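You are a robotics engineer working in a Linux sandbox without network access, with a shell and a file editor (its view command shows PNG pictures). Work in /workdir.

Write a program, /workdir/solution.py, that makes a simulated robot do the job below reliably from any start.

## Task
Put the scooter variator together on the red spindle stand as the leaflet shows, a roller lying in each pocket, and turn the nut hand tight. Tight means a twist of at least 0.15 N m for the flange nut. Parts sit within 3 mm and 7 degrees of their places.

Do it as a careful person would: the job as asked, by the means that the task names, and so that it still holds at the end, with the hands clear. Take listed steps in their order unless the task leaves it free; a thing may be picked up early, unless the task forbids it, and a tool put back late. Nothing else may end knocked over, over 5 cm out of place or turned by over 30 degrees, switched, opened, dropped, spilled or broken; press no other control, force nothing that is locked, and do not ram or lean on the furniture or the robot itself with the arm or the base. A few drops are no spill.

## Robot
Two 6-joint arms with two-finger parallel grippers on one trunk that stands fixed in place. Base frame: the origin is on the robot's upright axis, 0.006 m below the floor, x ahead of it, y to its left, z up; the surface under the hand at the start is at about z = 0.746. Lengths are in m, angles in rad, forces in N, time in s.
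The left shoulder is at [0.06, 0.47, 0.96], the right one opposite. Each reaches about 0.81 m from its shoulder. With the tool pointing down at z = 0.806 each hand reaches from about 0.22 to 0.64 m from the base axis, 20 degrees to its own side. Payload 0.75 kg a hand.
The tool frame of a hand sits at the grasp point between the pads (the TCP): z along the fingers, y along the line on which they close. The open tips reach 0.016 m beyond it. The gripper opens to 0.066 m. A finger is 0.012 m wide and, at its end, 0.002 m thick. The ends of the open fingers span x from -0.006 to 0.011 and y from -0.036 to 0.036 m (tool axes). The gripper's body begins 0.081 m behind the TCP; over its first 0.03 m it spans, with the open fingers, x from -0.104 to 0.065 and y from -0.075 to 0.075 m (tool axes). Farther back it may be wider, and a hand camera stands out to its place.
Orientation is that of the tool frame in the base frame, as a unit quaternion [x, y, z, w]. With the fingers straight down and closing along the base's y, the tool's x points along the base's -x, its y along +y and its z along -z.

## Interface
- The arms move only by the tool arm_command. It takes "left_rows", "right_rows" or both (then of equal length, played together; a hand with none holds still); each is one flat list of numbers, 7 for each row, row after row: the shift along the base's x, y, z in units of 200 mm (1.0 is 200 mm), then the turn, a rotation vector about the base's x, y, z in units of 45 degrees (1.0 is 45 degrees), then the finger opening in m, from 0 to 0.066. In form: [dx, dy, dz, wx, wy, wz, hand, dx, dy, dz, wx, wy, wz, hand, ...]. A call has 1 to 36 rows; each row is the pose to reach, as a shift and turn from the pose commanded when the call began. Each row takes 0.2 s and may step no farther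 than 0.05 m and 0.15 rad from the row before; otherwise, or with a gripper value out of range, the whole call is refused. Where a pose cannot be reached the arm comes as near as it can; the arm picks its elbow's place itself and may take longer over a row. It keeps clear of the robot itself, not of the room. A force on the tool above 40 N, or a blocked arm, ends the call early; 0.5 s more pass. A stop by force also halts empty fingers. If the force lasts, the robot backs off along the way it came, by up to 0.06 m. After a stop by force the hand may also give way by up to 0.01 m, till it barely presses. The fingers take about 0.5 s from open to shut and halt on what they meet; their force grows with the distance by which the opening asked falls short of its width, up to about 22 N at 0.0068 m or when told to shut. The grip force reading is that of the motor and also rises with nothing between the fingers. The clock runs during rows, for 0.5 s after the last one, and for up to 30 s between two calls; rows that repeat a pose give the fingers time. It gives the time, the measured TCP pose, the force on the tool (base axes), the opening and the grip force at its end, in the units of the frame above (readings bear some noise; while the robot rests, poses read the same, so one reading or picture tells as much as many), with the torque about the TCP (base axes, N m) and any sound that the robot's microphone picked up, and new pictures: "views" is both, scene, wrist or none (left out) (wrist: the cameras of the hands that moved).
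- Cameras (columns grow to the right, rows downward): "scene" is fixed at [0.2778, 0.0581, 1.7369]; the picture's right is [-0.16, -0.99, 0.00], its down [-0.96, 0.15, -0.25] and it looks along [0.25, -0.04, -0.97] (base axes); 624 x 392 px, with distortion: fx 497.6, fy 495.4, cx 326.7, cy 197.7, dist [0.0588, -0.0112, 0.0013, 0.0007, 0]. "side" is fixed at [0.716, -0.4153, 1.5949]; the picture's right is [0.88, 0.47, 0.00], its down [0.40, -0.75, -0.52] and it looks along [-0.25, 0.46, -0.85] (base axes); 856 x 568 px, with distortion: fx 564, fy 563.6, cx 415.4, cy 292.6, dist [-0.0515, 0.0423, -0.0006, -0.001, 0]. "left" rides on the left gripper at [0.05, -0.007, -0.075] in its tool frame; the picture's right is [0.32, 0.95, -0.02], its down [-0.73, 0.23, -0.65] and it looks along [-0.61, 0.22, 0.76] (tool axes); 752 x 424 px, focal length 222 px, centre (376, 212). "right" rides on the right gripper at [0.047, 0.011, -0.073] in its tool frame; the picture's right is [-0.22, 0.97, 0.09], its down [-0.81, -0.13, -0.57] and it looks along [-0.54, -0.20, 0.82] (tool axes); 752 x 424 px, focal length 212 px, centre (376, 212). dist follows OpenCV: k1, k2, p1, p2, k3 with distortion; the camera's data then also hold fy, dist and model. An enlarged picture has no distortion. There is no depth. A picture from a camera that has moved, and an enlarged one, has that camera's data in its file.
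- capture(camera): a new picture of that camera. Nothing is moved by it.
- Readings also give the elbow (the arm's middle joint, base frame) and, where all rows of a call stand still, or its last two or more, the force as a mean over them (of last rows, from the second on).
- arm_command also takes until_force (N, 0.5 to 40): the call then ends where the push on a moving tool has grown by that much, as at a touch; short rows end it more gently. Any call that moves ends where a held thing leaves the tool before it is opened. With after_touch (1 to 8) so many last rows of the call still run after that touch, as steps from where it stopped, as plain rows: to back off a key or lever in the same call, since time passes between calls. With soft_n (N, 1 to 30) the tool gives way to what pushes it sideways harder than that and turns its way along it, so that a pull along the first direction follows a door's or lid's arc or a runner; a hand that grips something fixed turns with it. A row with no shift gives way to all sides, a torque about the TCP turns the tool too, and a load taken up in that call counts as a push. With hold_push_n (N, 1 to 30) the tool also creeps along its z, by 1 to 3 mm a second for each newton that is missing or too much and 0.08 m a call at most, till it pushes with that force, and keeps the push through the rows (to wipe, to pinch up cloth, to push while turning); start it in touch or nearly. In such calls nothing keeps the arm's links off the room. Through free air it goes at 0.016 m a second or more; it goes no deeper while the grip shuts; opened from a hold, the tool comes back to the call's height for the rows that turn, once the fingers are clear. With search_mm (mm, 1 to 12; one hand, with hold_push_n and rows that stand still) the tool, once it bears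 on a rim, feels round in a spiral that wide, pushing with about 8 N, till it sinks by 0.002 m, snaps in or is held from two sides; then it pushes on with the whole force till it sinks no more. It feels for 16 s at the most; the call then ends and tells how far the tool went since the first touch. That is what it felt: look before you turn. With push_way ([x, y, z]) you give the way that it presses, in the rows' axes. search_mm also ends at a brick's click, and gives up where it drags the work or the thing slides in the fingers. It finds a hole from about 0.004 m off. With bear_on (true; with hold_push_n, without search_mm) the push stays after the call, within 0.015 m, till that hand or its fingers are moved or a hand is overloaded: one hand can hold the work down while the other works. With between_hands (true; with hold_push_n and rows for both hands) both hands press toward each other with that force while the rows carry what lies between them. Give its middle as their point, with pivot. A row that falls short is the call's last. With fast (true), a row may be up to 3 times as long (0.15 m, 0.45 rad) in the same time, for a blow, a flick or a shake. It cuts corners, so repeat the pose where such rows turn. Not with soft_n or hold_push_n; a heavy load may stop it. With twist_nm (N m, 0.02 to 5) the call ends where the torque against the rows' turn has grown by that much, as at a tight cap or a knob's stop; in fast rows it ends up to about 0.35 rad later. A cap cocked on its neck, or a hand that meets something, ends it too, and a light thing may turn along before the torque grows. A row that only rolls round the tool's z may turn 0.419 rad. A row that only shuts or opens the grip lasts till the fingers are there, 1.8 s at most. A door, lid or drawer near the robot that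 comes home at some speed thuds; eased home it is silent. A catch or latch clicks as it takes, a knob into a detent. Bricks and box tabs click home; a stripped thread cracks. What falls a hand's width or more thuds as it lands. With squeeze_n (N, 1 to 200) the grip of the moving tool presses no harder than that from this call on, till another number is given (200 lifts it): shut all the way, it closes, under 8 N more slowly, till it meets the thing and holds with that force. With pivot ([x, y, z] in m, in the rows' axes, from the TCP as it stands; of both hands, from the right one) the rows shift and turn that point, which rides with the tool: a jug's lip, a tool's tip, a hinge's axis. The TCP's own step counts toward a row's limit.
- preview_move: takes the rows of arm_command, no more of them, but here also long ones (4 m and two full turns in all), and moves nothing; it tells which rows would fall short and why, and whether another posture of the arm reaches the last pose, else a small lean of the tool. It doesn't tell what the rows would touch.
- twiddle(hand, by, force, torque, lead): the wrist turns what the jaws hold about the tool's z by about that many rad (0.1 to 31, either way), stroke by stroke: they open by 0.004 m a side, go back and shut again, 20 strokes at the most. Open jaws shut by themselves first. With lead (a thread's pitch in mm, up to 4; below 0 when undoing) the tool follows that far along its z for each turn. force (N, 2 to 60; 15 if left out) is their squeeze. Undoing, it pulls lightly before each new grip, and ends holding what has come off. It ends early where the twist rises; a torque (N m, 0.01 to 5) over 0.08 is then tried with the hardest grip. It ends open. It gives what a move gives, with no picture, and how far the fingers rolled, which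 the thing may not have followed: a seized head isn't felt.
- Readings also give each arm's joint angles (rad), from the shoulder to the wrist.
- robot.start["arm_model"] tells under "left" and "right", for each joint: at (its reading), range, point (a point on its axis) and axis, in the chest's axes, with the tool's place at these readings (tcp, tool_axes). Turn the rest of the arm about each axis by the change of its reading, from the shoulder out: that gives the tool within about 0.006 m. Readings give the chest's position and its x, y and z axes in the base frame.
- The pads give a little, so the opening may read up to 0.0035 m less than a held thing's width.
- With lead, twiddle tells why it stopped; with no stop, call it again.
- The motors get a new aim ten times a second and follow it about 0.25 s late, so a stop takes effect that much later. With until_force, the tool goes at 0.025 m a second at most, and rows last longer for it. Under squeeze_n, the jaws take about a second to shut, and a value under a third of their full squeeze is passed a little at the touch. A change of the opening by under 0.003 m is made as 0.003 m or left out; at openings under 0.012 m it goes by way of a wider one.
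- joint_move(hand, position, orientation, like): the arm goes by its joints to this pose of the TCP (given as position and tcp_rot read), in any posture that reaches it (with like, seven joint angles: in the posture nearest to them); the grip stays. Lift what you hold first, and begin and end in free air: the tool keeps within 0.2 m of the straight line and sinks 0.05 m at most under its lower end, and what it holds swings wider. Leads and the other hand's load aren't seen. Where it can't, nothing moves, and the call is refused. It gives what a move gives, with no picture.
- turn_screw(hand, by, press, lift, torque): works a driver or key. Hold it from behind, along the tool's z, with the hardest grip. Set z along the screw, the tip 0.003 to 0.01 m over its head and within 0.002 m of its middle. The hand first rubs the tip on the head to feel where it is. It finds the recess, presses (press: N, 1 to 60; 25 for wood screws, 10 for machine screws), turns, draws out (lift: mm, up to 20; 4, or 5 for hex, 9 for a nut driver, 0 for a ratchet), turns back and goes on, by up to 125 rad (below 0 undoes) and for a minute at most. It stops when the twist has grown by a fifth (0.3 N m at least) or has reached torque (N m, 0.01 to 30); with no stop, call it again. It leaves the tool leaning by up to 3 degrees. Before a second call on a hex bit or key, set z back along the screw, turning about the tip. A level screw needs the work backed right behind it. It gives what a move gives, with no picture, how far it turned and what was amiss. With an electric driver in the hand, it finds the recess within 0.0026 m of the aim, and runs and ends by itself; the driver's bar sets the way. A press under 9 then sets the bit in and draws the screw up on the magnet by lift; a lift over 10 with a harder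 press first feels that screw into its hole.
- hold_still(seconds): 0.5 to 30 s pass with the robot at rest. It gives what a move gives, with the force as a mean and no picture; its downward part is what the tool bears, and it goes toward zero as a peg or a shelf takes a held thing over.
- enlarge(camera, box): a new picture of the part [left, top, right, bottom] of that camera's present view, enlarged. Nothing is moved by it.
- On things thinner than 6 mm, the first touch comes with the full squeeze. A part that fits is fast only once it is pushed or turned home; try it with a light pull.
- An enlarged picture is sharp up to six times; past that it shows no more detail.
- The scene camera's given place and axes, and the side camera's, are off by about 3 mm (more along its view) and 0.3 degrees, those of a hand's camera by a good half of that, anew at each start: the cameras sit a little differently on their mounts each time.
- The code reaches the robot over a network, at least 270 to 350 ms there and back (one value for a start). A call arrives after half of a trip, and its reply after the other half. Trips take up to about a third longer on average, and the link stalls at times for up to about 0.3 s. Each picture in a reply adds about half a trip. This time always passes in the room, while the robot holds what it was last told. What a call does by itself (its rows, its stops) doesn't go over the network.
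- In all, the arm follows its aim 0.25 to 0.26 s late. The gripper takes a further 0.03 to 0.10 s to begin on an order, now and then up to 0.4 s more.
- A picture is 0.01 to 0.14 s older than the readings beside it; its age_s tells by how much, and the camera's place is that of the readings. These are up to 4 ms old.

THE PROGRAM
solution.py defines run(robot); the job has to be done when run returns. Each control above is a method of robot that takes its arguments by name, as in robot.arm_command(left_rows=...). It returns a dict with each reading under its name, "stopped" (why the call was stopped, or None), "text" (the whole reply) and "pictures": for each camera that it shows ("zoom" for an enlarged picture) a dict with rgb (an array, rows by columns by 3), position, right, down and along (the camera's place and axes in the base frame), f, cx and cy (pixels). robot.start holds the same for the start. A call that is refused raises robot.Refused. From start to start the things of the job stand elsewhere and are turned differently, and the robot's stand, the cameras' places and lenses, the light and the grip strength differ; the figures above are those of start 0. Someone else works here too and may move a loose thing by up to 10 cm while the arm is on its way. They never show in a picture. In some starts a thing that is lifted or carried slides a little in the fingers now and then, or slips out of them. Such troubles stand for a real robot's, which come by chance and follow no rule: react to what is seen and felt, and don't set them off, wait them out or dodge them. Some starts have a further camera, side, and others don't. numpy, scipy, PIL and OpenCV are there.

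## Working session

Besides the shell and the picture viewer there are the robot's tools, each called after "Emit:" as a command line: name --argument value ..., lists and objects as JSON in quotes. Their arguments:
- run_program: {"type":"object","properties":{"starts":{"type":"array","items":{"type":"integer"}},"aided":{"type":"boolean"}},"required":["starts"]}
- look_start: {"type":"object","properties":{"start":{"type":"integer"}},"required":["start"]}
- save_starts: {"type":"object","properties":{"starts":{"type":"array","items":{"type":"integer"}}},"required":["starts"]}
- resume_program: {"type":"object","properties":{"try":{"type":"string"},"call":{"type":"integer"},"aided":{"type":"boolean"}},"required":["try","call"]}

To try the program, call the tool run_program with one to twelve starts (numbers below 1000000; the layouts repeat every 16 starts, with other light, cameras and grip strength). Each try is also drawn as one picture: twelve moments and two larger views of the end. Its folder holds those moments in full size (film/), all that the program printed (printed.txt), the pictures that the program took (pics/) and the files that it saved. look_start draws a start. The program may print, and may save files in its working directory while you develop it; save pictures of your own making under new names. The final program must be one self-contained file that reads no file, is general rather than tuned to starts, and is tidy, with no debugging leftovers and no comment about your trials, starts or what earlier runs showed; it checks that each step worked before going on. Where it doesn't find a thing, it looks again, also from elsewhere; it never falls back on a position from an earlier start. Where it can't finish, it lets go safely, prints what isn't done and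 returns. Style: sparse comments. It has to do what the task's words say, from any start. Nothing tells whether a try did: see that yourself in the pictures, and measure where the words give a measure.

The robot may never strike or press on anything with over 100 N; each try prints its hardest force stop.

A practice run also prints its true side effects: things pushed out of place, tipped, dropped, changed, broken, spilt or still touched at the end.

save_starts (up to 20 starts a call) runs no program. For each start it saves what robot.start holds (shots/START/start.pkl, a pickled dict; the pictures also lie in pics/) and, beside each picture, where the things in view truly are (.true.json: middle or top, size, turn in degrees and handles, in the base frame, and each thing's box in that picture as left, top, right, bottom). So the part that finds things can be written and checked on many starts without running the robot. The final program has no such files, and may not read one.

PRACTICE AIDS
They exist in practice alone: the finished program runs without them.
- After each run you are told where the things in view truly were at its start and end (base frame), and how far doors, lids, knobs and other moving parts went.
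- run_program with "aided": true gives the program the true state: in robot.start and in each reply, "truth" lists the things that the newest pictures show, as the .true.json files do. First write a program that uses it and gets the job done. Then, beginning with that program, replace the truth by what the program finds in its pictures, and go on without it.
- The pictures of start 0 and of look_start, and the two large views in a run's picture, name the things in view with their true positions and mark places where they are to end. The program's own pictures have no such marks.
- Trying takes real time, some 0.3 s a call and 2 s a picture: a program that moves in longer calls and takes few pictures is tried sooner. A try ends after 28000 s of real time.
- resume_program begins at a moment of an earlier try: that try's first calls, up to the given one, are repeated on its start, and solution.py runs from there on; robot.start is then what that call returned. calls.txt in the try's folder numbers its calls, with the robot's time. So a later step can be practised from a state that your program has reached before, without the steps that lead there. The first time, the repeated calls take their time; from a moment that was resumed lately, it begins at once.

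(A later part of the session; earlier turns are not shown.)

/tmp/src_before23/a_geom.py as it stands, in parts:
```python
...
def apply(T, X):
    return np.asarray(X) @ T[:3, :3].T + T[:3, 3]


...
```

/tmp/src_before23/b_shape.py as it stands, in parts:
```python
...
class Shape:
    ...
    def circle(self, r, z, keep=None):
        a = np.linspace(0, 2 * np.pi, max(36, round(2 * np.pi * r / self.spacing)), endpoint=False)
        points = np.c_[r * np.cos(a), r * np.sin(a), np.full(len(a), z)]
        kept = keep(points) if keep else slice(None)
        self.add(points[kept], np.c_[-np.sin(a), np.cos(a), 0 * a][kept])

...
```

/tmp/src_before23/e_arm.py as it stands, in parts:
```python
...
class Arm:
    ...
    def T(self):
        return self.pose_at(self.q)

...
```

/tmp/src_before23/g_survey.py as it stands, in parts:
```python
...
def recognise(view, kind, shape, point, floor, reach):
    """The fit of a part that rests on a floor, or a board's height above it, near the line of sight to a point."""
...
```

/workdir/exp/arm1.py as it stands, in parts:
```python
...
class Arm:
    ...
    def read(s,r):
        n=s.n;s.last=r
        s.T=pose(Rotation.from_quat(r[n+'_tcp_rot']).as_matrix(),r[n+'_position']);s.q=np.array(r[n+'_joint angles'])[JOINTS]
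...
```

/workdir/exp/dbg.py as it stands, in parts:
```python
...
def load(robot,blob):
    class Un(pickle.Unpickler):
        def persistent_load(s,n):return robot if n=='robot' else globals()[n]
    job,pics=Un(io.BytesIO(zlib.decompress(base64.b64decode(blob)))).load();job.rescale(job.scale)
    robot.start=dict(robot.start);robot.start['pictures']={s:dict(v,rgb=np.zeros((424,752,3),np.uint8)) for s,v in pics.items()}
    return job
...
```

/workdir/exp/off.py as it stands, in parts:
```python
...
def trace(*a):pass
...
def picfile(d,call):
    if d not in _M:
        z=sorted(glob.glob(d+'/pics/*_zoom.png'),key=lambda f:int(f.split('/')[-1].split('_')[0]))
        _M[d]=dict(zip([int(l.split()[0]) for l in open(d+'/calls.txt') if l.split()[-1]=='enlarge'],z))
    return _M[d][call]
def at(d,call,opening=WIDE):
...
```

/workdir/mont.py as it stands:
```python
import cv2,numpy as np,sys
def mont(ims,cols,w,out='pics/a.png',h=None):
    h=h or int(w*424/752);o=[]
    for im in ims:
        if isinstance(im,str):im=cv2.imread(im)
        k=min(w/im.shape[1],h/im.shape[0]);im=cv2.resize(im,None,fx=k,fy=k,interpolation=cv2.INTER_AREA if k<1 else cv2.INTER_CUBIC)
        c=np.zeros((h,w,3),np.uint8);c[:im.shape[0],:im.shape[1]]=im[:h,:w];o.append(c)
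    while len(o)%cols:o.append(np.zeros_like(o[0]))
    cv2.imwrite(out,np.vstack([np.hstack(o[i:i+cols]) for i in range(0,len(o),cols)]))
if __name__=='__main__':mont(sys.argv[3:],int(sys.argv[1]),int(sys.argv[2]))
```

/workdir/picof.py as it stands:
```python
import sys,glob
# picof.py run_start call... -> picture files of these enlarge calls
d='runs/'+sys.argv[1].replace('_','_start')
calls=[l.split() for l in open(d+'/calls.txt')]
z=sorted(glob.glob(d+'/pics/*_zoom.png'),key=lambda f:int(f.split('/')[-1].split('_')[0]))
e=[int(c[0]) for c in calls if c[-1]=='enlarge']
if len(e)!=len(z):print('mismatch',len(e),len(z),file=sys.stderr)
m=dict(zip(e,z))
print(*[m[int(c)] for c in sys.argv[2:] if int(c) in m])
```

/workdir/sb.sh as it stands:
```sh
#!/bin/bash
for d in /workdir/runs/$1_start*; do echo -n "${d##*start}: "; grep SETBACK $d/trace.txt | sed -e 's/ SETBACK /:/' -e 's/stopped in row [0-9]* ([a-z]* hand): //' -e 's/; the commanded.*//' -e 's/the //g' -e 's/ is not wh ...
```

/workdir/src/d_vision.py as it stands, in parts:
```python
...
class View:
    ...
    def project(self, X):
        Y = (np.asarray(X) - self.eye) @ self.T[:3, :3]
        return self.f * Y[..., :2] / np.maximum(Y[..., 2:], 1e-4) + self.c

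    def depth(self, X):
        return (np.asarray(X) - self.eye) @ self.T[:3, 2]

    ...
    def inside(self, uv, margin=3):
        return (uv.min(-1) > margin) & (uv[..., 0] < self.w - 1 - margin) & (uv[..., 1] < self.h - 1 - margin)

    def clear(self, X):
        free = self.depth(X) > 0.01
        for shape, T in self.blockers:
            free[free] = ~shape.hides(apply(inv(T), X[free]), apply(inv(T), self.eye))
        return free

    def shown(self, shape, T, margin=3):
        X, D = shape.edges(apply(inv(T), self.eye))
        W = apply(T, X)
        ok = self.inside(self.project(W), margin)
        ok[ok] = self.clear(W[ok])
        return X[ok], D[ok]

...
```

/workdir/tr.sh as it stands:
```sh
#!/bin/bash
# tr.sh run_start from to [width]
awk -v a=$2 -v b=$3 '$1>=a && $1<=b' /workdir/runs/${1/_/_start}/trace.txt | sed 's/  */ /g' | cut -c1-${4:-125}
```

Emit:
run_program --starts '[120,137,139,140,141,142,143,2056,3002,4005,5003,6007]'

```text
start 120: the program ran to its end; ended at 1513 s after 820 calls; force stops 0; side effects: none; picture: runs/023_start120/film.png
truly, at the start (base frame, m): spindle stand middle [0.501, 0.046, 0.782], turned 2.0 degrees; drive boss middle [0.482, 0.164, 0.762], turned -121.0 degrees; sliding sheave middle [0.443, 0.29, 0.768], turned 100.0 degrees; blue roller middle [0.432, -0.11, 0.754], turned -106.0 degrees; blue roller middle [0.43, -0.157, 0.754], turned 105.0 degrees; blue roller middle [0.481, -0.114, 0.754], turned 73.0 degrees; blue roller middle [0.442, -0.188, 0.754], turned 73.0 degrees; blue roller middle [0.512, -0.126, 0.755], turned 86.0 degrees; blue roller middle [0.52, -0.169, 0.754], turned 88.0 degrees; ramp plate middle [0.611, 0.345, 0.752], turned -97.0 degrees; slide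 piece middle [0.472, -0.263, 0.753], turned -143.0 degrees; slide piece middle [0.421, -0.24, 0.753], turned -164.0 degrees; slide piece middle [0.525, -0.23, 0.753], turned 19.0 degrees; spacer middle [0.549, 0.244, 0.749], turned -123.0 degrees; flange nut middle [0.547, 0.204, 0.75], turned -80.0 degrees; sheave board middle [0.531, 0.245, 0.74], turned -78.0 degrees
truly, at the end (base frame, m): spindle stand middle [0.331, -0.001, 0.782], turned -10.0 degrees; drive boss middle [0.331, -0.001, 0.778], turned -148.0 degrees; sliding sheave middle [0.331, -0.001, 0.784], turned 84.0 degrees; blue roller middle [0.354, 0.009, 0.782], turned -156.0 degrees; blue roller middle [0.333, 0.024, 0.782], turned 84.0 degrees; blue roller middle [0.328, -0.026, 0.782], turned 84.0 degrees; blue roller middle [0.308, -0.012, 0.782], turned 24.0 degrees; blue roller middle [0.311, 0.014, 0.782], turned 144.0 degrees; blue roller middle [0.351, -0.016, 0.782], turned 144.0 degrees; ramp plate middle [0.331, -0.002, 0.8], turned -157.0 degrees; slide piece middle [0.37, -0.006, 0.794], turned -6.0 degrees; slide piece middle [0.307, -0.033, 0.794], turned -127.0 degrees; slide piece middle [0.315, 0.035, 0.794], turned 113.0 degrees; spacer middle [0.331, -0.002, 0.812], turned -166.0 degrees; flange nut middle [0.331, -0.001, 0.822], turned 8.0 degrees; yellow cloth middle [0.419, -0.497, 0.758], its own corners [[0.511, -0.555, 0.743], [0.488, -0.477, 0.737], [0.468, -0.398, 0.736], [0.341, -0.573, 0.736]], 24% lying open
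The variator is together and its nut is tight.
calls 820 sim 1513 real 2163 cpu 166 1 setbacks

start 137: the program ran to its end; ended at 1779 s after 999 calls; force stops 0; side effects: none; picture: runs/023_start137/film.png
truly, at the start (base frame, m): spindle stand middle [0.539, 0.053, 0.797], turned 157.0 degrees; drive boss middle [0.655, 0.166, 0.776], turned 28.0 degrees; sliding sheave middle [0.515, 0.378, 0.782], turned -107.0 degrees; blue roller middle [0.463, -0.063, 0.768], turned -104.0 degrees; blue roller middle [0.449, -0.119, 0.768], turned -104.0 degrees; blue roller middle [0.506, -0.088, 0.768], turned 78.0 degrees; blue roller middle [0.496, -0.131, 0.768], turned -104.0 degrees; blue roller middle [0.557, -0.086, 0.768], turned -104.0 degrees; blue roller middle [0.543, -0.143, 0.768], turned -104.0 degrees; ramp plate middle [0.674, 0.326, 0.766], turned -143.0 degrees; slide piece middle [0.563, -0.241, 0.767], turned -19.0 degrees; slide piece middle [0.479, -0.198, 0.767], turned -76.0 degrees; slide piece middle [0.522, -0.266, 0.757], turned -36.0 degrees; spacer middle [0.478, 0.247, 0.763], turned -22.0 degrees; flange nut middle [0.529, 0.193, 0.764], turned 161.0 degrees; roller board middle [0.493, -0.141, 0.755], turned -104.0 degrees
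truly, at the end (base frame, m): spindle stand middle [0.299, -0.011, 0.797], turned 156.0 degrees; drive boss middle [0.3, -0.011, 0.792], turned -16.0 degrees; sliding sheave middle [0.3, -0.012, 0.798], turned -157.0 degrees; blue roller middle [0.323, -0.001, 0.796], turned -157.0 degrees; blue roller middle [0.32, -0.027, 0.796], turned -37.0 degrees; blue roller middle [0.302, 0.014, 0.796], turned 83.0 degrees; blue roller middle [0.296, -0.037, 0.796], turned -96.0 degrees; blue roller middle [0.277, -0.022, 0.796], turned -157.0 degrees; blue roller middle [0.279, 0.003, 0.796], turned -37.0 degrees; ramp plate middle [0.299, -0.012, 0.814], turned -158.0 degrees; slide piece middle [0.338, -0.016, 0.809], turned -7.0 degrees; slide piece middle [0.275, -0.043, 0.809], turned -127.0 degrees; slide piece middle [0.284, 0.025, 0.809], turned 113.0 degrees; spacer middle [0.299, -0.012, 0.826], turned -60.0 degrees; flange nut middle [0.299, -0.011, 0.837], turned -69.0 degrees; yellow cloth middle [0.433, -0.453, 0.773], its own corners [[0.52, -0.519, 0.757], [0.504, -0.439, 0.751], [0.491, -0.358, 0.75], [0.35, -0.522, 0.751]], 24% lying open
The variator is together and its nut is tight.
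calls 999 sim 1779 real 2621 cpu 226 8 setbacks

start 139: the program ran to its end; ended at 1467 s after 701 calls; force stops 0; side effects: none; picture: runs/023_start139/film.png
truly, at the start (base frame, m): spindle stand middle [0.444, -0.03, 0.79], turned -156.0 degrees; drive boss middle [0.451, 0.125, 0.772], turned 37.0 degrees; sliding sheave middle [0.407, 0.26, 0.777], turned 68.0 degrees; blue roller middle [0.425, -0.188, 0.764], turned -71.0 degrees; blue roller middle [0.441, -0.289, 0.764], turned -97.0 degrees; blue roller middle [0.468, -0.198, 0.764], turned -94.0 degrees; blue roller middle [0.472, -0.252, 0.764], turned -98.0 degrees; blue roller middle [0.53, -0.212, 0.764], turned -89.0 degrees; blue roller middle [0.542, -0.256, 0.764], turned -87.0 degrees; ramp plate middle [0.617, 0.321, 0.76], turned -67.0 degrees; slide piece middle [0.496, -0.33, 0.763], turned 64.0 degrees; slide piece middle [0.488, -0.307, 0.763], turned 120.0 degrees; slide piece middle [0.566, -0.296, 0.763], turned -102.0 degrees; spacer middle [0.523, 0.29, 0.76], turned 66.0 degrees; flange nut middle [0.627, 0.184, 0.761], turned 10.0 degrees; roller board middle [0.493, -0.27, 0.751], turned -87.0 degrees
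truly, at the end (base frame, m): spindle stand middle [0.319, 0.0, 0.79], turned -158.0 degrees; drive boss middle [0.32, 0.0, 0.786], turned 25.0 degrees; sliding sheave middle [0.32, 0.0, 0.792], turned 16.0 degrees; blue roller middle [0.326, 0.023, 0.789], turned -104.0 degrees; blue roller middle [0.303, 0.017, 0.789], turned -44.0 degrees; blue roller middle [0.314, -0.023, 0.789], turned -104.0 degrees; blue roller middle [0.343, 0.007, 0.789], turned -164.0 degrees; blue roller middle [0.297, -0.006, 0.789], turned -164.0 degrees; blue roller middle [0.337, -0.016, 0.789], turned -44.0 degrees; ramp plate middle [0.32, 0.0, 0.806], turned -104.0 degrees; slide piece middle [0.283, 0.01, 0.801], turned 166.0 degrees; slide piece middle [0.346, 0.027, 0.801], turned 46.0 degrees; slide piece middle [0.33, -0.036, 0.801], turned -75.0 degrees; spacer middle [0.32, 0.0, 0.818], turned 25.0 degrees; flange nut middle [0.319, 0.0, 0.828], turned -105.0 degrees; roller board middle [0.493, -0.269, 0.751], turned -87.0 degrees
The variator is together and its nut is tight.
calls 701 sim 1467 real 2455 cpu 283 0 setbacks

start 140: the program ran to its end; ended at 1404 s after 727 calls; force stops 0; side effects: none; picture: runs/023_start140/film.png
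truly, at the start (base frame, m): spindle stand middle [0.504, 0.0, 0.777], turned -83.0 degrees; drive boss middle [0.427, 0.17, 0.758], turned -68.0 degrees; sliding sheave middle [0.498, 0.282, 0.763], turned -36.0 degrees; blue roller middle [0.448, -0.161, 0.75], turned 74.0 degrees; blue roller middle [0.459, -0.237, 0.75], turned 69.0 degrees; blue roller middle [0.499, -0.209, 0.75], turned 71.0 degrees; blue roller middle [0.508, -0.251, 0.75], turned 87.0 degrees; blue roller middle [0.562, -0.212, 0.75], turned 84.0 degrees; blue roller middle [0.547, -0.259, 0.75], turned -97.0 degrees; ramp plate middle [0.667, 0.283, 0.748], turned -87.0 degrees; slide piece middle [0.461, -0.326, 0.749], turned -42.0 degrees; slide piece middle [0.422, -0.331, 0.749], turned -111.0 degrees; slide piece middle [0.587, -0.242, 0.749], turned -179.0 degrees; spacer middle [0.454, 0.218, 0.745], turned -68.0 degrees; flange nut middle [0.55, 0.134, 0.746], turned 90.0 degrees; roller board middle [0.493, -0.263, 0.738], turned -97.0 degrees
truly, at the end (base frame, m): spindle stand middle [0.321, -0.005, 0.777], turned -79.0 degrees; drive boss middle [0.321, -0.004, 0.773], turned -90.0 degrees; sliding sheave middle [0.321, -0.005, 0.779], turned -100.0 degrees; blue roller middle [0.325, 0.02, 0.777], turned 80.0 degrees; blue roller middle [0.317, -0.029, 0.777], turned 80.0 degrees; blue roller middle [0.344, 0.004, 0.777], turned 20.0 degrees; blue roller middle [0.298, -0.014, 0.777], turned 20.0 degrees; blue roller middle [0.302, 0.011, 0.777], turned 140.0 degrees; blue roller middle [0.34, -0.02, 0.777], turned 140.0 degrees; ramp plate middle [0.322, -0.005, 0.794], turned -101.0 degrees; slide piece middle [0.346, 0.025, 0.789], turned 50.0 degrees; slide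 piece middle [0.334, -0.041, 0.789], turned -70.0 degrees; slide piece middle [0.284, 0.002, 0.789], turned 170.0 degrees; spacer middle [0.321, -0.005, 0.806], turned -107.0 degrees; flange nut middle [0.321, -0.005, 0.816], turned 104.0 degrees; yellow cloth middle [0.419, -0.539, 0.755], its own corners [[0.507, -0.602, 0.739], [0.489, -0.523, 0.733], [0.474, -0.443, 0.732], [0.337, -0.61, 0.733]], 24% lying open
The variator is together and its nut is tight.
calls 727 sim 1404 real 2419 cpu 249 0 setbacks

start 141: the program ran to its end; ended at 1514 s after 799 calls; force stops 0; side effects: none; picture: runs/023_start141/film.png
truly, at the start (base frame, m): spindle stand middle [0.489, -0.088, 0.783], turned -55.0 degrees; drive boss middle [0.559, 0.122, 0.762], turned 76.0 degrees; sliding sheave middle [0.412, 0.183, 0.768], turned -153.0 degrees; blue roller middle [0.433, -0.246, 0.754], turned 88.0 degrees; blue roller middle [0.439, -0.294, 0.754], turned 94.0 degrees; blue roller middle [0.469, -0.241, 0.754], turned 111.0 degrees; blue roller middle [0.472, -0.297, 0.754], turned 92.0 degrees; blue roller middle [0.524, -0.233, 0.754], turned 82.0 degrees; blue roller middle [0.531, -0.284, 0.754], turned -89.0 degrees; ramp plate middle [0.561, 0.24, 0.753], turned -150.0 degrees; slide piece middle [0.508, -0.323, 0.753], turned -21.0 degrees; slide piece middle [0.407, -0.381, 0.753], turned 117.0 degrees; slide piece middle [0.408, -0.296, 0.753], turned -5.0 degrees; spacer middle [0.415, 0.053, 0.749], turned 118.0 degrees; flange nut middle [0.609, 0.081, 0.751], turned -43.0 degrees; roller board middle [0.494, -0.3, 0.741], turned -86.0 degrees
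truly, at the end (base frame, m): spindle stand middle [0.314, 0.0, 0.783], turned -72.0 degrees; drive boss middle [0.314, 0.0, 0.778], turned 47.0 degrees; sliding sheave middle [0.314, 0.0, 0.784], turned -153.0 degrees; blue roller middle [0.337, 0.011, 0.782], turned 27.0 degrees; blue roller middle [0.292, -0.012, 0.782], turned 27.0 degrees; blue roller middle [0.315, 0.025, 0.782], turned 87.0 degrees; blue roller middle [0.293, 0.013, 0.782], turned 147.0 degrees; blue roller middle [0.313, -0.025, 0.782], turned 87.0 degrees; blue roller middle [0.336, -0.014, 0.782], turned -33.0 degrees; ramp plate middle [0.314, 0.0, 0.8], turned -154.0 degrees; slide piece middle [0.354, -0.003, 0.794], turned -3.0 degrees; slide piece middle [0.293, -0.033, 0.794], turned -123.0 degrees; slide piece middle [0.297, 0.035, 0.794], turned 117.0 degrees; spacer middle [0.314, 0.0, 0.812], turned 103.0 degrees; flange nut middle [0.314, 0.0, 0.822], turned -62.0 degrees; roller board middle [0.494, -0.3, 0.741], turned -86.0 degrees
The variator is together and its nut is tight.
calls 799 sim 1514 real 2555 cpu 258 2 setbacks

start 142: the program ran to its end; ended at 1455 s after 712 calls; force stops 0; side effects: none; picture: runs/023_start142/film.png
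truly, at the start (base frame, m): spindle stand middle [0.493, 0.07, 0.784], turned 158.0 degrees; drive boss middle [0.692, 0.318, 0.754], turned 87.0 degrees; sliding sheave middle [0.447, 0.404, 0.764], turned 25.0 degrees; blue roller middle [0.431, -0.093, 0.756], turned -97.0 degrees; blue roller middle [0.424, -0.152, 0.756], turned -97.0 degrees; blue roller middle [0.48, -0.099, 0.756], turned -97.0 degrees; blue roller middle [0.473, -0.158, 0.756], turned -97.0 degrees; blue roller middle [0.529, -0.105, 0.756], turned -97.0 degrees; blue roller middle [0.522, -0.164, 0.756], turned -97.0 degrees; ramp plate middle [0.584, 0.304, 0.755], turned 95.0 degrees; slide piece middle [0.463, -0.28, 0.742], turned 47.0 degrees; slide piece middle [0.577, -0.241, 0.745], turned 102.0 degrees; slide piece middle [0.384, -0.116, 0.755], turned -147.0 degrees; spacer middle [0.582, 0.374, 0.752], turned 156.0 degrees; flange nut middle [0.625, 0.371, 0.753], turned -83.0 degrees; sheave board middle [0.545, 0.292, 0.742], turned -81.0 degrees
truly, at the end (base frame, m): spindle stand middle [0.31, -0.005, 0.784], turned 156.0 degrees; drive boss middle [0.31, -0.005, 0.779], turned 27.0 degrees; sliding sheave middle [0.31, -0.005, 0.785], turned -38.0 degrees; blue roller middle [0.314, 0.019, 0.783], turned -98.0 degrees; blue roller middle [0.307, -0.029, 0.783], turned -98.0 degrees; blue roller middle [0.333, 0.004, 0.783], turned -158.0 degrees; blue roller middle [0.287, -0.014, 0.783], turned -158.0 degrees; blue roller middle [0.291, 0.01, 0.783], turned -38.0 degrees; blue roller middle [0.33, -0.02, 0.783], turned -38.0 degrees; ramp plate middle [0.31, -0.005, 0.801], turned 81.0 degrees; slide piece middle [0.296, 0.031, 0.795], turned 112.0 degrees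; slide piece middle [0.348, -0.011, 0.795], turned -8.0 degrees; slide piece middle [0.286, -0.036, 0.795], turned -128.0 degrees; spacer middle [0.31, -0.005, 0.813], turned 97.0 degrees; flange nut middle [0.31, -0.005, 0.823], turned 156.0 degrees; yellow cloth middle [0.39, -0.454, 0.761], its own corners [[0.477, -0.519, 0.746], [0.462, -0.442, 0.74], [0.443, -0.357, 0.738], [0.306, -0.523, 0.738]], 25% lying open
The variator is together and its nut is tight.
calls 712 sim 1455 real 2389 cpu 261 0 setbacks

start 143: the program ran to its end; ended at 2746 s after 952 calls; force stops 0; side effects: none; picture: runs/023_start143/film.png
truly, at the start (base frame, m): spindle stand middle [0.532, 0.127, 0.782], turned -56.0 degrees; drive boss middle [0.403, 0.271, 0.752], turned -103.0 degrees; sliding sheave middle [0.397, 0.412, 0.768], turned -91.0 degrees; blue roller middle [0.458, -0.059, 0.754], turned -75.0 degrees; blue roller middle [0.473, -0.115, 0.754], turned -75.0 degrees; blue roller middle [0.505, -0.046, 0.754], turned -75.0 degrees; blue roller middle [0.52, -0.103, 0.754], turned -75.0 degrees; blue roller middle [0.553, -0.033, 0.754], turned -75.0 degrees; blue roller middle [0.568, -0.09, 0.754], turned 105.0 degrees; ramp plate middle [0.536, 0.422, 0.753], turned -153.0 degrees; slide piece middle [0.668, -0.156, 0.744], turned 35.0 degrees; slide piece middle [0.58, -0.131, 0.753], turned -75.0 degrees; slide piece middle [0.479, -0.151, 0.753], turned -13.0 degrees; spacer middle [0.547, 0.3, 0.749], turned -164.0 degrees; flange nut middle [0.64, 0.35, 0.75], turned 37.0 degrees; roller board middle [0.523, -0.112, 0.741], turned -75.0 degrees
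truly, at the end (base frame, m): spindle stand middle [0.313, 0.0, 0.782], turned -46.0 degrees; drive boss middle [0.313, 0.0, 0.777], turned -135.0 degrees; sliding sheave middle [0.313, -0.001, 0.783], turned -139.0 degrees; blue roller middle [0.308, 0.024, 0.781], turned -79.0 degrees; blue roller middle [0.294, -0.017, 0.781], turned -139.0 degrees; blue roller middle [0.332, 0.015, 0.781], turned -139.0 degrees; blue roller middle [0.318, -0.025, 0.781], turned -79.0 degrees; blue roller middle [0.289, 0.007, 0.781], turned 161.0 degrees; blue roller middle [0.336, -0.008, 0.781], turned -19.0 degrees; ramp plate middle [0.312, 0.0, 0.799], turned 102.0 degrees; slide piece middle [0.668, -0.156, 0.744], turned 35.0 degrees; slide piece middle [0.3, -0.038, 0.793], turned -109.0 degrees; slide piece middle [0.351, 0.007, 0.793], turned 12.0 degrees; spacer middle [0.547, 0.3, 0.749], turned -164.0 degrees; flange nut middle [0.64, 0.35, 0.75], turned 37.0 degrees; yellow cloth middle [0.509, -0.405, 0.758], its own corners [[0.607, -0.452, 0.743], [0.575, -0.377, 0.737], [0.546, -0.301, 0.736], [0.44, -0.489, 0.736]], 24% lying open
Stopped, because a piece is nowhere to be found. Not done: piece, spacer, nut.
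calls 952 sim 2746 real 4168 cpu 1295 2 setbacks

start 2056: the program ran to its end; ended at 1398 s after 755 calls; force stops 0; side effects: none; picture: runs/023_start2056/film.png
truly, at the start (base frame, m): spindle stand middle [0.501, 0.046, 0.782], turned 2.0 degrees; drive boss middle [0.482, 0.164, 0.762], turned -121.0 degrees; sliding sheave middle [0.443, 0.29, 0.768], turned 100.0 degrees; blue roller middle [0.432, -0.111, 0.754], turned -106.0 degrees; blue roller middle [0.43, -0.157, 0.754], turned 105.0 degrees; blue roller middle [0.481, -0.114, 0.754], turned 73.0 degrees; blue roller middle [0.442, -0.188, 0.754], turned 73.0 degrees; blue roller middle [0.512, -0.126, 0.755], turned 86.0 degrees; blue roller middle [0.52, -0.169, 0.754], turned 88.0 degrees; ramp plate middle [0.611, 0.345, 0.752], turned -97.0 degrees; slide piece middle [0.472, -0.263, 0.753], turned -143.0 degrees; slide piece middle [0.421, -0.24, 0.753], turned -164.0 degrees; slide piece middle [0.525, -0.23, 0.753], turned 19.0 degrees; spacer middle [0.549, 0.244, 0.749], turned -123.0 degrees; flange nut middle [0.547, 0.204, 0.75], turned -80.0 degrees; roller board middle [0.46, -0.189, 0.741], turned -94.0 degrees
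truly, at the end (base frame, m): spindle stand middle [0.32, -0.006, 0.782], turned -4.0 degrees; drive boss middle [0.321, -0.006, 0.778], turned -146.0 degrees; sliding sheave middle [0.32, -0.006, 0.784], turned 91.0 degrees; blue roller middle [0.32, 0.019, 0.782], turned -89.0 degrees; blue roller middle [0.321, -0.032, 0.782], turned 91.0 degrees; blue roller middle [0.342, 0.007, 0.782], turned 31.0 degrees; blue roller middle [0.299, -0.019, 0.782], turned 31.0 degrees; blue roller middle [0.298, 0.006, 0.782], turned 151.0 degrees; blue roller middle [0.343, -0.018, 0.782], turned 151.0 degrees; ramp plate middle [0.32, -0.007, 0.8], turned -150.0 degrees; slide piece middle [0.361, -0.006, 0.794], turned 0.0 degrees; slide piece middle [0.301, -0.041, 0.794], turned -119.0 degrees; slide piece middle [0.3, 0.027, 0.794], turned 121.0 degrees; spacer middle [0.32, -0.007, 0.812], turned -158.0 degrees; flange nut middle [0.32, -0.006, 0.822], turned 17.0 degrees; yellow cloth middle [0.418, -0.497, 0.758], its own corners [[0.511, -0.555, 0.743], [0.488, -0.478, 0.737], [0.468, -0.398, 0.736], [0.341, -0.573, 0.736]], 24% lying open
The variator is together and its nut is tight.
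calls 755 sim 1398 real 1963 cpu 135 0 setbacks

start 3002: the program ran to its end; ended at 1635 s after 823 calls; force stops 0; side effects: none; picture: runs/023_start3002/film.png
truly, at the start (base frame, m): spindle stand middle [0.539, 0.017, 0.786], turned -84.0 degrees; drive boss middle [0.569, 0.146, 0.766], turned 126.0 degrees; sliding sheave middle [0.446, 0.359, 0.764], turned -123.0 degrees; blue roller middle [0.461, -0.154, 0.759], turned -93.0 degrees; blue roller middle [0.442, -0.188, 0.759], turned -83.0 degrees; blue roller middle [0.491, -0.132, 0.759], turned -83.0 degrees; blue roller middle [0.495, -0.179, 0.759], turned -90.0 degrees; blue roller middle [0.549, -0.135, 0.759], turned -104.0 degrees; blue roller middle [0.531, -0.209, 0.759], turned -87.0 degrees; ramp plate middle [0.653, 0.341, 0.753], turned 136.0 degrees; slide piece middle [0.555, -0.3, 0.758], turned -35.0 degrees; slide piece middle [0.431, -0.281, 0.758], turned -144.0 degrees; slide piece middle [0.439, -0.227, 0.758], turned 92.0 degrees; spacer middle [0.583, 0.224, 0.753], turned 132.0 degrees; flange nut middle [0.641, 0.174, 0.755], turned 74.0 degrees; roller board middle [0.506, -0.205, 0.746], turned -95.0 degrees
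truly, at the end (base frame, m): spindle stand middle [0.297, -0.009, 0.786], turned -74.0 degrees; drive boss middle [0.297, -0.009, 0.782], turned 95.0 degrees; sliding sheave middle [0.297, -0.009, 0.788], turned -158.0 degrees; blue roller middle [0.3, 0.015, 0.785], turned -98.0 degrees; blue roller middle [0.319, 0.0, 0.786], turned -158.0 degrees; blue roller middle [0.316, -0.025, 0.786], turned -40.0 degrees; blue roller middle [0.274, -0.019, 0.785], turned -158.0 degrees; blue roller middle [0.293, -0.034, 0.785], turned -98.0 degrees; blue roller middle [0.277, 0.005, 0.786], turned -38.0 degrees; ramp plate middle [0.296, -0.009, 0.803], turned 81.0 degrees; slide piece middle [0.334, -0.015, 0.798], turned -8.0 degrees; slide piece middle [0.272, -0.04, 0.798], turned -128.0 degrees; slide piece middle [0.282, 0.026, 0.798], turned 112.0 degrees; spacer middle [0.297, -0.009, 0.815], turned 90.0 degrees; flange nut middle [0.297, -0.009, 0.825], turned -33.0 degrees; roller board middle [0.506, -0.205, 0.746], turned -95.0 degrees
The variator is together and its nut is tight.
calls 823 sim 1635 real 2513 cpu 238 3 setbacks

start 4005: the program ran to its end; ended at 1447 s after 758 calls; force stops 0; side effects: none; picture: runs/023_start4005/film.png
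truly, at the start (base frame, m): spindle stand middle [0.543, 0.04, 0.79], turned 179.0 degrees; drive boss middle [0.599, 0.202, 0.771], turned -170.0 degrees; sliding sheave middle [0.467, 0.365, 0.77], turned 178.0 degrees; blue roller middle [0.449, -0.11, 0.762], turned -136.0 degrees; blue roller middle [0.434, -0.182, 0.763], turned -114.0 degrees; blue roller middle [0.482, -0.154, 0.762], turned 55.0 degrees; blue roller middle [0.467, -0.199, 0.762], turned 73.0 degrees; blue roller middle [0.537, -0.167, 0.762], turned 71.0 degrees; blue roller middle [0.532, -0.253, 0.762], turned 74.0 degrees; ramp plate middle [0.683, 0.316, 0.762], turned -146.0 degrees; slide piece middle [0.448, -0.242, 0.762], turned 88.0 degrees; slide piece middle [0.573, -0.197, 0.762], turned -127.0 degrees; slide piece middle [0.553, -0.284, 0.762], turned 50.0 degrees; spacer middle [0.618, 0.156, 0.759], turned 138.0 degrees; flange nut middle [0.548, 0.217, 0.76], turned 144.0 degrees; roller board middle [0.478, -0.213, 0.75], turned -114.0 degrees
truly, at the end (base frame, m): spindle stand middle [0.316, -0.007, 0.79], turned -178.0 degrees; drive boss middle [0.316, -0.007, 0.786], turned 150.0 degrees; sliding sheave middle [0.316, -0.007, 0.791], turned 145.0 degrees; blue roller middle [0.338, 0.004, 0.789], turned -155.0 degrees; blue roller middle [0.294, -0.018, 0.789], turned -155.0 degrees; blue roller middle [0.318, 0.017, 0.789], turned 85.0 degrees; blue roller middle [0.315, -0.031, 0.789], turned 85.0 degrees; blue roller middle [0.296, 0.007, 0.789], turned 145.0 degrees; blue roller middle [0.336, -0.02, 0.789], turned -35.0 degrees; ramp plate middle [0.316, -0.007, 0.807], turned 144.0 degrees; slide piece middle [0.338, 0.024, 0.801], turned 55.0 degrees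; slide piece middle [0.332, -0.041, 0.801], turned -66.0 degrees; slide piece middle [0.279, -0.003, 0.801], turned 176.0 degrees; spacer middle [0.316, -0.007, 0.819], turned 101.0 degrees; flange nut middle [0.316, -0.007, 0.828], turned 97.0 degrees; yellow cloth middle [0.411, -0.495, 0.767], its own corners [[0.497, -0.561, 0.752], [0.482, -0.482, 0.746], [0.469, -0.401, 0.745], [0.326, -0.563, 0.745]], 24% lying open
The variator is together and its nut is tight.
calls 758 sim 1447 real 2338 cpu 208 0 setbacks

start 5003: the program ran to its end; ended at 2219 s after 1045 calls; force stops 0; side effects: none; picture: runs/023_start5003/film.png
truly, at the start (base frame, m): spindle stand middle [0.444, -0.03, 0.79], turned -156.0 degrees; drive boss middle [0.451, 0.126, 0.772], turned 37.0 degrees; sliding sheave middle [0.407, 0.26, 0.777], turned 68.0 degrees; blue roller middle [0.425, -0.188, 0.764], turned -71.0 degrees; blue roller middle [0.441, -0.289, 0.764], turned -97.0 degrees; blue roller middle [0.468, -0.198, 0.764], turned -94.0 degrees; blue roller middle [0.472, -0.252, 0.764], turned -98.0 degrees; blue roller middle [0.53, -0.212, 0.764], turned -89.0 degrees; blue roller middle [0.542, -0.256, 0.764], turned -87.0 degrees; ramp plate middle [0.617, 0.321, 0.76], turned -67.0 degrees; slide piece middle [0.496, -0.33, 0.763], turned 64.0 degrees; slide piece middle [0.488, -0.306, 0.763], turned 120.0 degrees; slide piece middle [0.566, -0.296, 0.763], turned -102.0 degrees; spacer middle [0.523, 0.29, 0.76], turned 66.0 degrees; flange nut middle [0.627, 0.184, 0.761], turned 10.0 degrees; roller board middle [0.493, -0.269, 0.751], turned -87.0 degrees
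truly, at the end (base frame, m): spindle stand middle [0.336, -0.007, 0.79], turned -158.0 degrees; drive boss middle [0.336, -0.007, 0.786], turned 24.0 degrees; sliding sheave middle [0.336, -0.008, 0.792], turned 14.0 degrees; blue roller middle [0.36, -0.001, 0.789], turned -166.0 degrees; blue roller middle [0.353, -0.025, 0.789], turned 134.0 degrees; blue roller middle [0.313, -0.013, 0.789], turned -166.0 degrees; blue roller middle [0.343, 0.015, 0.789], turned -106.0 degrees; blue roller middle [0.329, -0.03, 0.789], turned -106.0 degrees; blue roller middle [0.32, 0.009, 0.789], turned 134.0 degrees; ramp plate middle [0.337, -0.008, 0.806], turned -107.0 degrees; slide piece middle [0.345, -0.045, 0.801], turned -76.0 degrees; slide piece middle [0.364, 0.018, 0.801], turned 44.0 degrees; slide piece middle [0.301, 0.003, 0.801], turned 164.0 degrees; spacer middle [0.336, -0.007, 0.818], turned 25.0 degrees; flange nut middle [0.336, -0.007, 0.828], turned -106.0 degrees; roller board middle [0.493, -0.269, 0.751], turned -87.0 degrees
The variator is together and its nut is tight.
calls 1045 sim 2219 real 3373 cpu 533 3 setbacks

start 6007: the program ran to its end; ended at 1440 s after 793 calls; force stops 0; side effects: none; picture: runs/023_start6007/film.png
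truly, at the start (base frame, m): spindle stand middle [0.492, 0.101, 0.787], turned 122.0 degrees; drive boss middle [0.507, 0.369, 0.767], turned 63.0 degrees; sliding sheave middle [0.367, 0.389, 0.767], turned 58.0 degrees; blue roller middle [0.474, -0.046, 0.759], turned 94.0 degrees; blue roller middle [0.467, -0.102, 0.759], turned 79.0 degrees; blue roller middle [0.495, -0.078, 0.759], turned 86.0 degrees; blue roller middle [0.513, -0.119, 0.759], turned 94.0 degrees; blue roller middle [0.556, -0.04, 0.759], turned 102.0 degrees; blue roller middle [0.554, -0.095, 0.759], turned 102.0 degrees; ramp plate middle [0.626, 0.407, 0.757], turned -87.0 degrees; slide piece middle [0.517, -0.21, 0.758], turned 113.0 degrees; slide piece middle [0.491, -0.164, 0.758], turned 99.0 degrees; slide piece middle [0.468, -0.237, 0.748], turned -167.0 degrees; spacer middle [0.557, 0.325, 0.755], turned 57.0 degrees; flange nut middle [0.492, 0.287, 0.756], turned 151.0 degrees; sheave board middle [0.504, 0.339, 0.745], turned -103.0 degrees
truly, at the end (base frame, m): spindle stand middle [0.319, 0.002, 0.787], turned 127.0 degrees; drive boss middle [0.319, 0.001, 0.782], turned 8.0 degrees; sliding sheave middle [0.319, 0.001, 0.788], turned 17.0 degrees; blue roller middle [0.325, 0.025, 0.786], turned 77.0 degrees; blue roller middle [0.314, -0.022, 0.786], turned 77.0 degrees; blue roller middle [0.343, 0.009, 0.786], turned 17.0 degrees; blue roller middle [0.296, -0.006, 0.786], turned 17.0 degrees; blue roller middle [0.301, 0.018, 0.786], turned -43.0 degrees; blue roller middle [0.337, -0.015, 0.786], turned 138.0 degrees; ramp plate middle [0.32, 0.001, 0.803], turned -104.0 degrees; slide piece middle [0.283, 0.01, 0.798], turned 166.0 degrees; slide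 piece middle [0.346, 0.029, 0.798], turned 47.0 degrees; slide piece middle [0.33, -0.035, 0.798], turned -74.0 degrees; spacer middle [0.319, 0.001, 0.815], turned 15.0 degrees; flange nut middle [0.319, 0.002, 0.825], turned 28.0 degrees; yellow cloth middle [0.481, -0.43, 0.764], its own corners [[0.578, -0.479, 0.748], [0.548, -0.404, 0.743], [0.521, -0.327, 0.741], [0.41, -0.512, 0.742]], 24% lying open
The variator is together and its nut is tight.
calls 793 sim 1440 real 2259 cpu 184 1 setbacks
```

```bash
cd /workdir && export OMP_NUM_THREADS=1 OPENBLAS_NUM_THREADS=1 && ./sb.sh 023 | grep ','; ./tr.sh 023_143 0 2000 110 | grep -E "seen piece|===== piece|recognise piece" | grep -v "1.2)"; cat > exp/side.py <<'E'
exec(open('/workdir/exp/off.py').read())
from mont import mont
ims=[]
for d,P in (('runs/023_start143',np.array([.668,-.155,.744])),('runs/022_start127',np.array([.668,-.154,.743]))):
  for c in [int(l.split()[0]) for l in open(d+'/calls.txt') if l.split()[-1]=='enlarge']:
    p=json.load(open(picfile(d,c)[:-4]+'.json'))
    if p['position'][0]<.42 or p['position'][1]>0 or '127' in d and c>790:continue
    job,arm,v=at(d,c)
    if not (v.inside(v.project(P[None]),25)[0] and v.clear(P[None])[0]):continue
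    sh=job.shapes['piece'];f=recognise(v,'piece',sh,P,job.table,0.02)
    print(c,'%.1f: %.2f %.2f'%(v.f/v.depth(P)*1e-3,f.score,f.closure),None if f.T is None else f.T[2,:3].round(1),end='; ')
    im=np.ascontiguousarray(v.rgb[...,::-1]);u=v.project(P);r=v.f/v.depth(P)*.022;k=110/r
    im=cv2.warpAffine(im,np.array([[k,0,110-k*u[0]],[0,k,110-k*u[1]]]),(220,220))
    if f.T is not None:
        for x in (v.project(apply(f.T,v.shown(sh,f.T)[0]))-u)*k+110:cv2.circle(im,tuple(np.rint(x).astype(int).tolist()),1,(0,0,255),-1)
    ims.append(im)
mont(ims[:18],6,220,h=220)
E
PYTHONPATH=. python3 exp/side.py
```

```text
120: 49:stand has been moved,
137: 331:roller gone,345:roller gone,388:roller gone,437:roller gone,507:roller gone,550:roller gone,706:piece gone,882:nut gone,
141: 262:fingers have lost their hold,630:spacer unseated,
143: 368:roller stuck,736:piece stuck,
3002: 255:roller gone,349:roller gone,564:SLIP,
5003: 646:piece stuck,703:a place to look at is out of reach,780:a place to look at is out of reach,
6007: 512:plate stuck,
145 seen piece 1.325 [ 480.3 -149.7 753.7] 0.09025 [] False
148 seen piece 1.338 [ 583.6 -128.9 749.5] 0.1475 [] False
596 ===== piece 1.325
602 recognise piece 0.77 0.61 180 [ 481.6 -149.5 744.9] 0.02054
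643 ===== piece 1.338
646 recognise piece 0.84 0.71 205 [ 582.1 -129.1 744.5] 0.1262
666 recognise piece 0.88 0.79 167 [ 318.1 -190.2 735.1] 0.1571
746 ===== piece 1.2
748 recognise piece 0.88 0.69 139 [303.2 -34.5 793.4] 0.04232Traceback (most recent call last):
  File "/workdir/exp/side.py", line 1, in <module>
    exec(open('/workdir/exp/off.py').read())
    ~~~~^^^^^^^^^^^^^^^^^^^^^^^^^^^^^^^^^^^^
  File "<string>", line 2, in <module>
  File "<string>", line 6, in <module>
ModuleNotFoundError: No module named 'cv2'
```

View /workdir/pics/a.png

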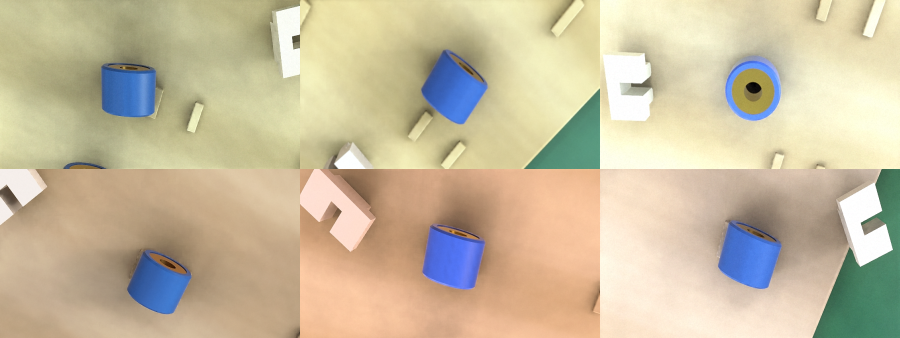

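```bash
cd /workdir && export OMP_NUM_THREADS=1 OPENBLAS_NUM_THREADS=1 && sed -i "s/^from mont import mont/sys.path.append('\/workdir');from mont import mont/" exp/side.py && python3 exp/side.py
```

```text
152 2.8: 0.65 0.27 [ 0.  1. -0.]; 153 5.8: 0.60 0.11 [0. 1. 0.]; 155 2.0: 0.57 0.28 [0. 1. 0.]; 156 4.1: 0.56 0.08 [-0.  1. -0.]; 828 2.0: 0.60 0.36 [0. 1. 0.]; 829 4.1: 0.57 0.12 [0. 1. 0.]; 838 2.8: 0.65 0.38 [ 0.  1. -0.]; 839 5.7: 0.58 0.12 [0. 1. 0.]; 911 2.0: 0.61 0.27 [0. 1. 0.]; 912 4.1: 0.60 0.31 [0. 1. 0.]; 133 2.7: 0.67 0.29 [ 0.  1. -0.]; 134 6.3: 0.73 0.21 [ 0.  1. -0.]; 136 2.0: 0.57 0.24 [0. 1. 0.]; 137 4.5: 0.65 0.17 [ 0.  1. -0.]; 685 2.0: 0.61 0.32 [ 0.  1. -0.]; 686 4.5: 0.69 0.22 [0. 1. 0.]; 701 2.7: 0.66 0.27 [ 0.  1. -0.]; 702 6.3: 0.76 0.22 [ 0.  1. -0.]; 777 2.1: 0.62 0.23 [ 0.  1. -0.]; 778 4.7: 0.72 0.29 [ 0.  1. -0.]; 780 6.8: 0.85 0.56 [ 0.  1. -0.]; 783 7.3: 0.84 0.63 [ 0.  1. -0.]; 786 11.1: 0.82 0.68 [ 0.  1. -0.]; 
```

View /workdir/pics/a.png

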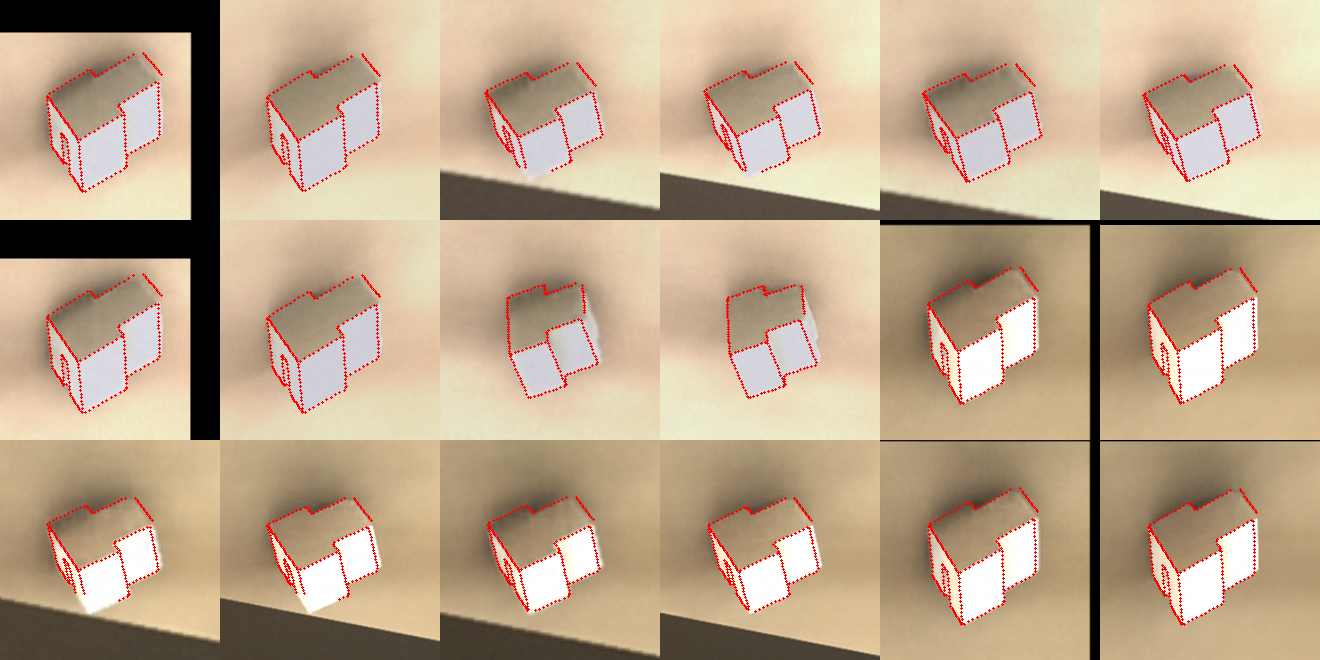

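```bash
cd /workdir && export OMP_NUM_THREADS=1 OPENBLAS_NUM_THREADS=1 && cat > /tmp/t3.py <<'E'
exec(open('/workdir/exp/off.py').read())
sys.path.append('/workdir');from mont import mont
ims=[]
for d in sorted(glob.glob('runs/02[123]_start*')):
    for c,s,cl,p,t in re.findall(r'(?m)^(\d+) +recognise piece (\S+) (\S+) \d+ \[(.*?)\] (\S+)',open(d+'/trace.txt').read()):
        if float(t)>60 and float(s)>.6:
            im=cv2.imread(picfile(d,int(c)))[92:332,256:496];ims.append(im);print(d[5:],c,s,cl,end='; ')
mont(ims[:8],4,330,h=330)
E
python3 /tmp/t3.py
```

```text
022_start126 513 0.89 0.69; 022_start127 780 0.72 0.32; 022_start127 783 0.75 0.40; 022_start127 806 0.78 0.18; 023_start142 456 0.94 0.66; 023_start3002 578 0.93 0.88; 
```

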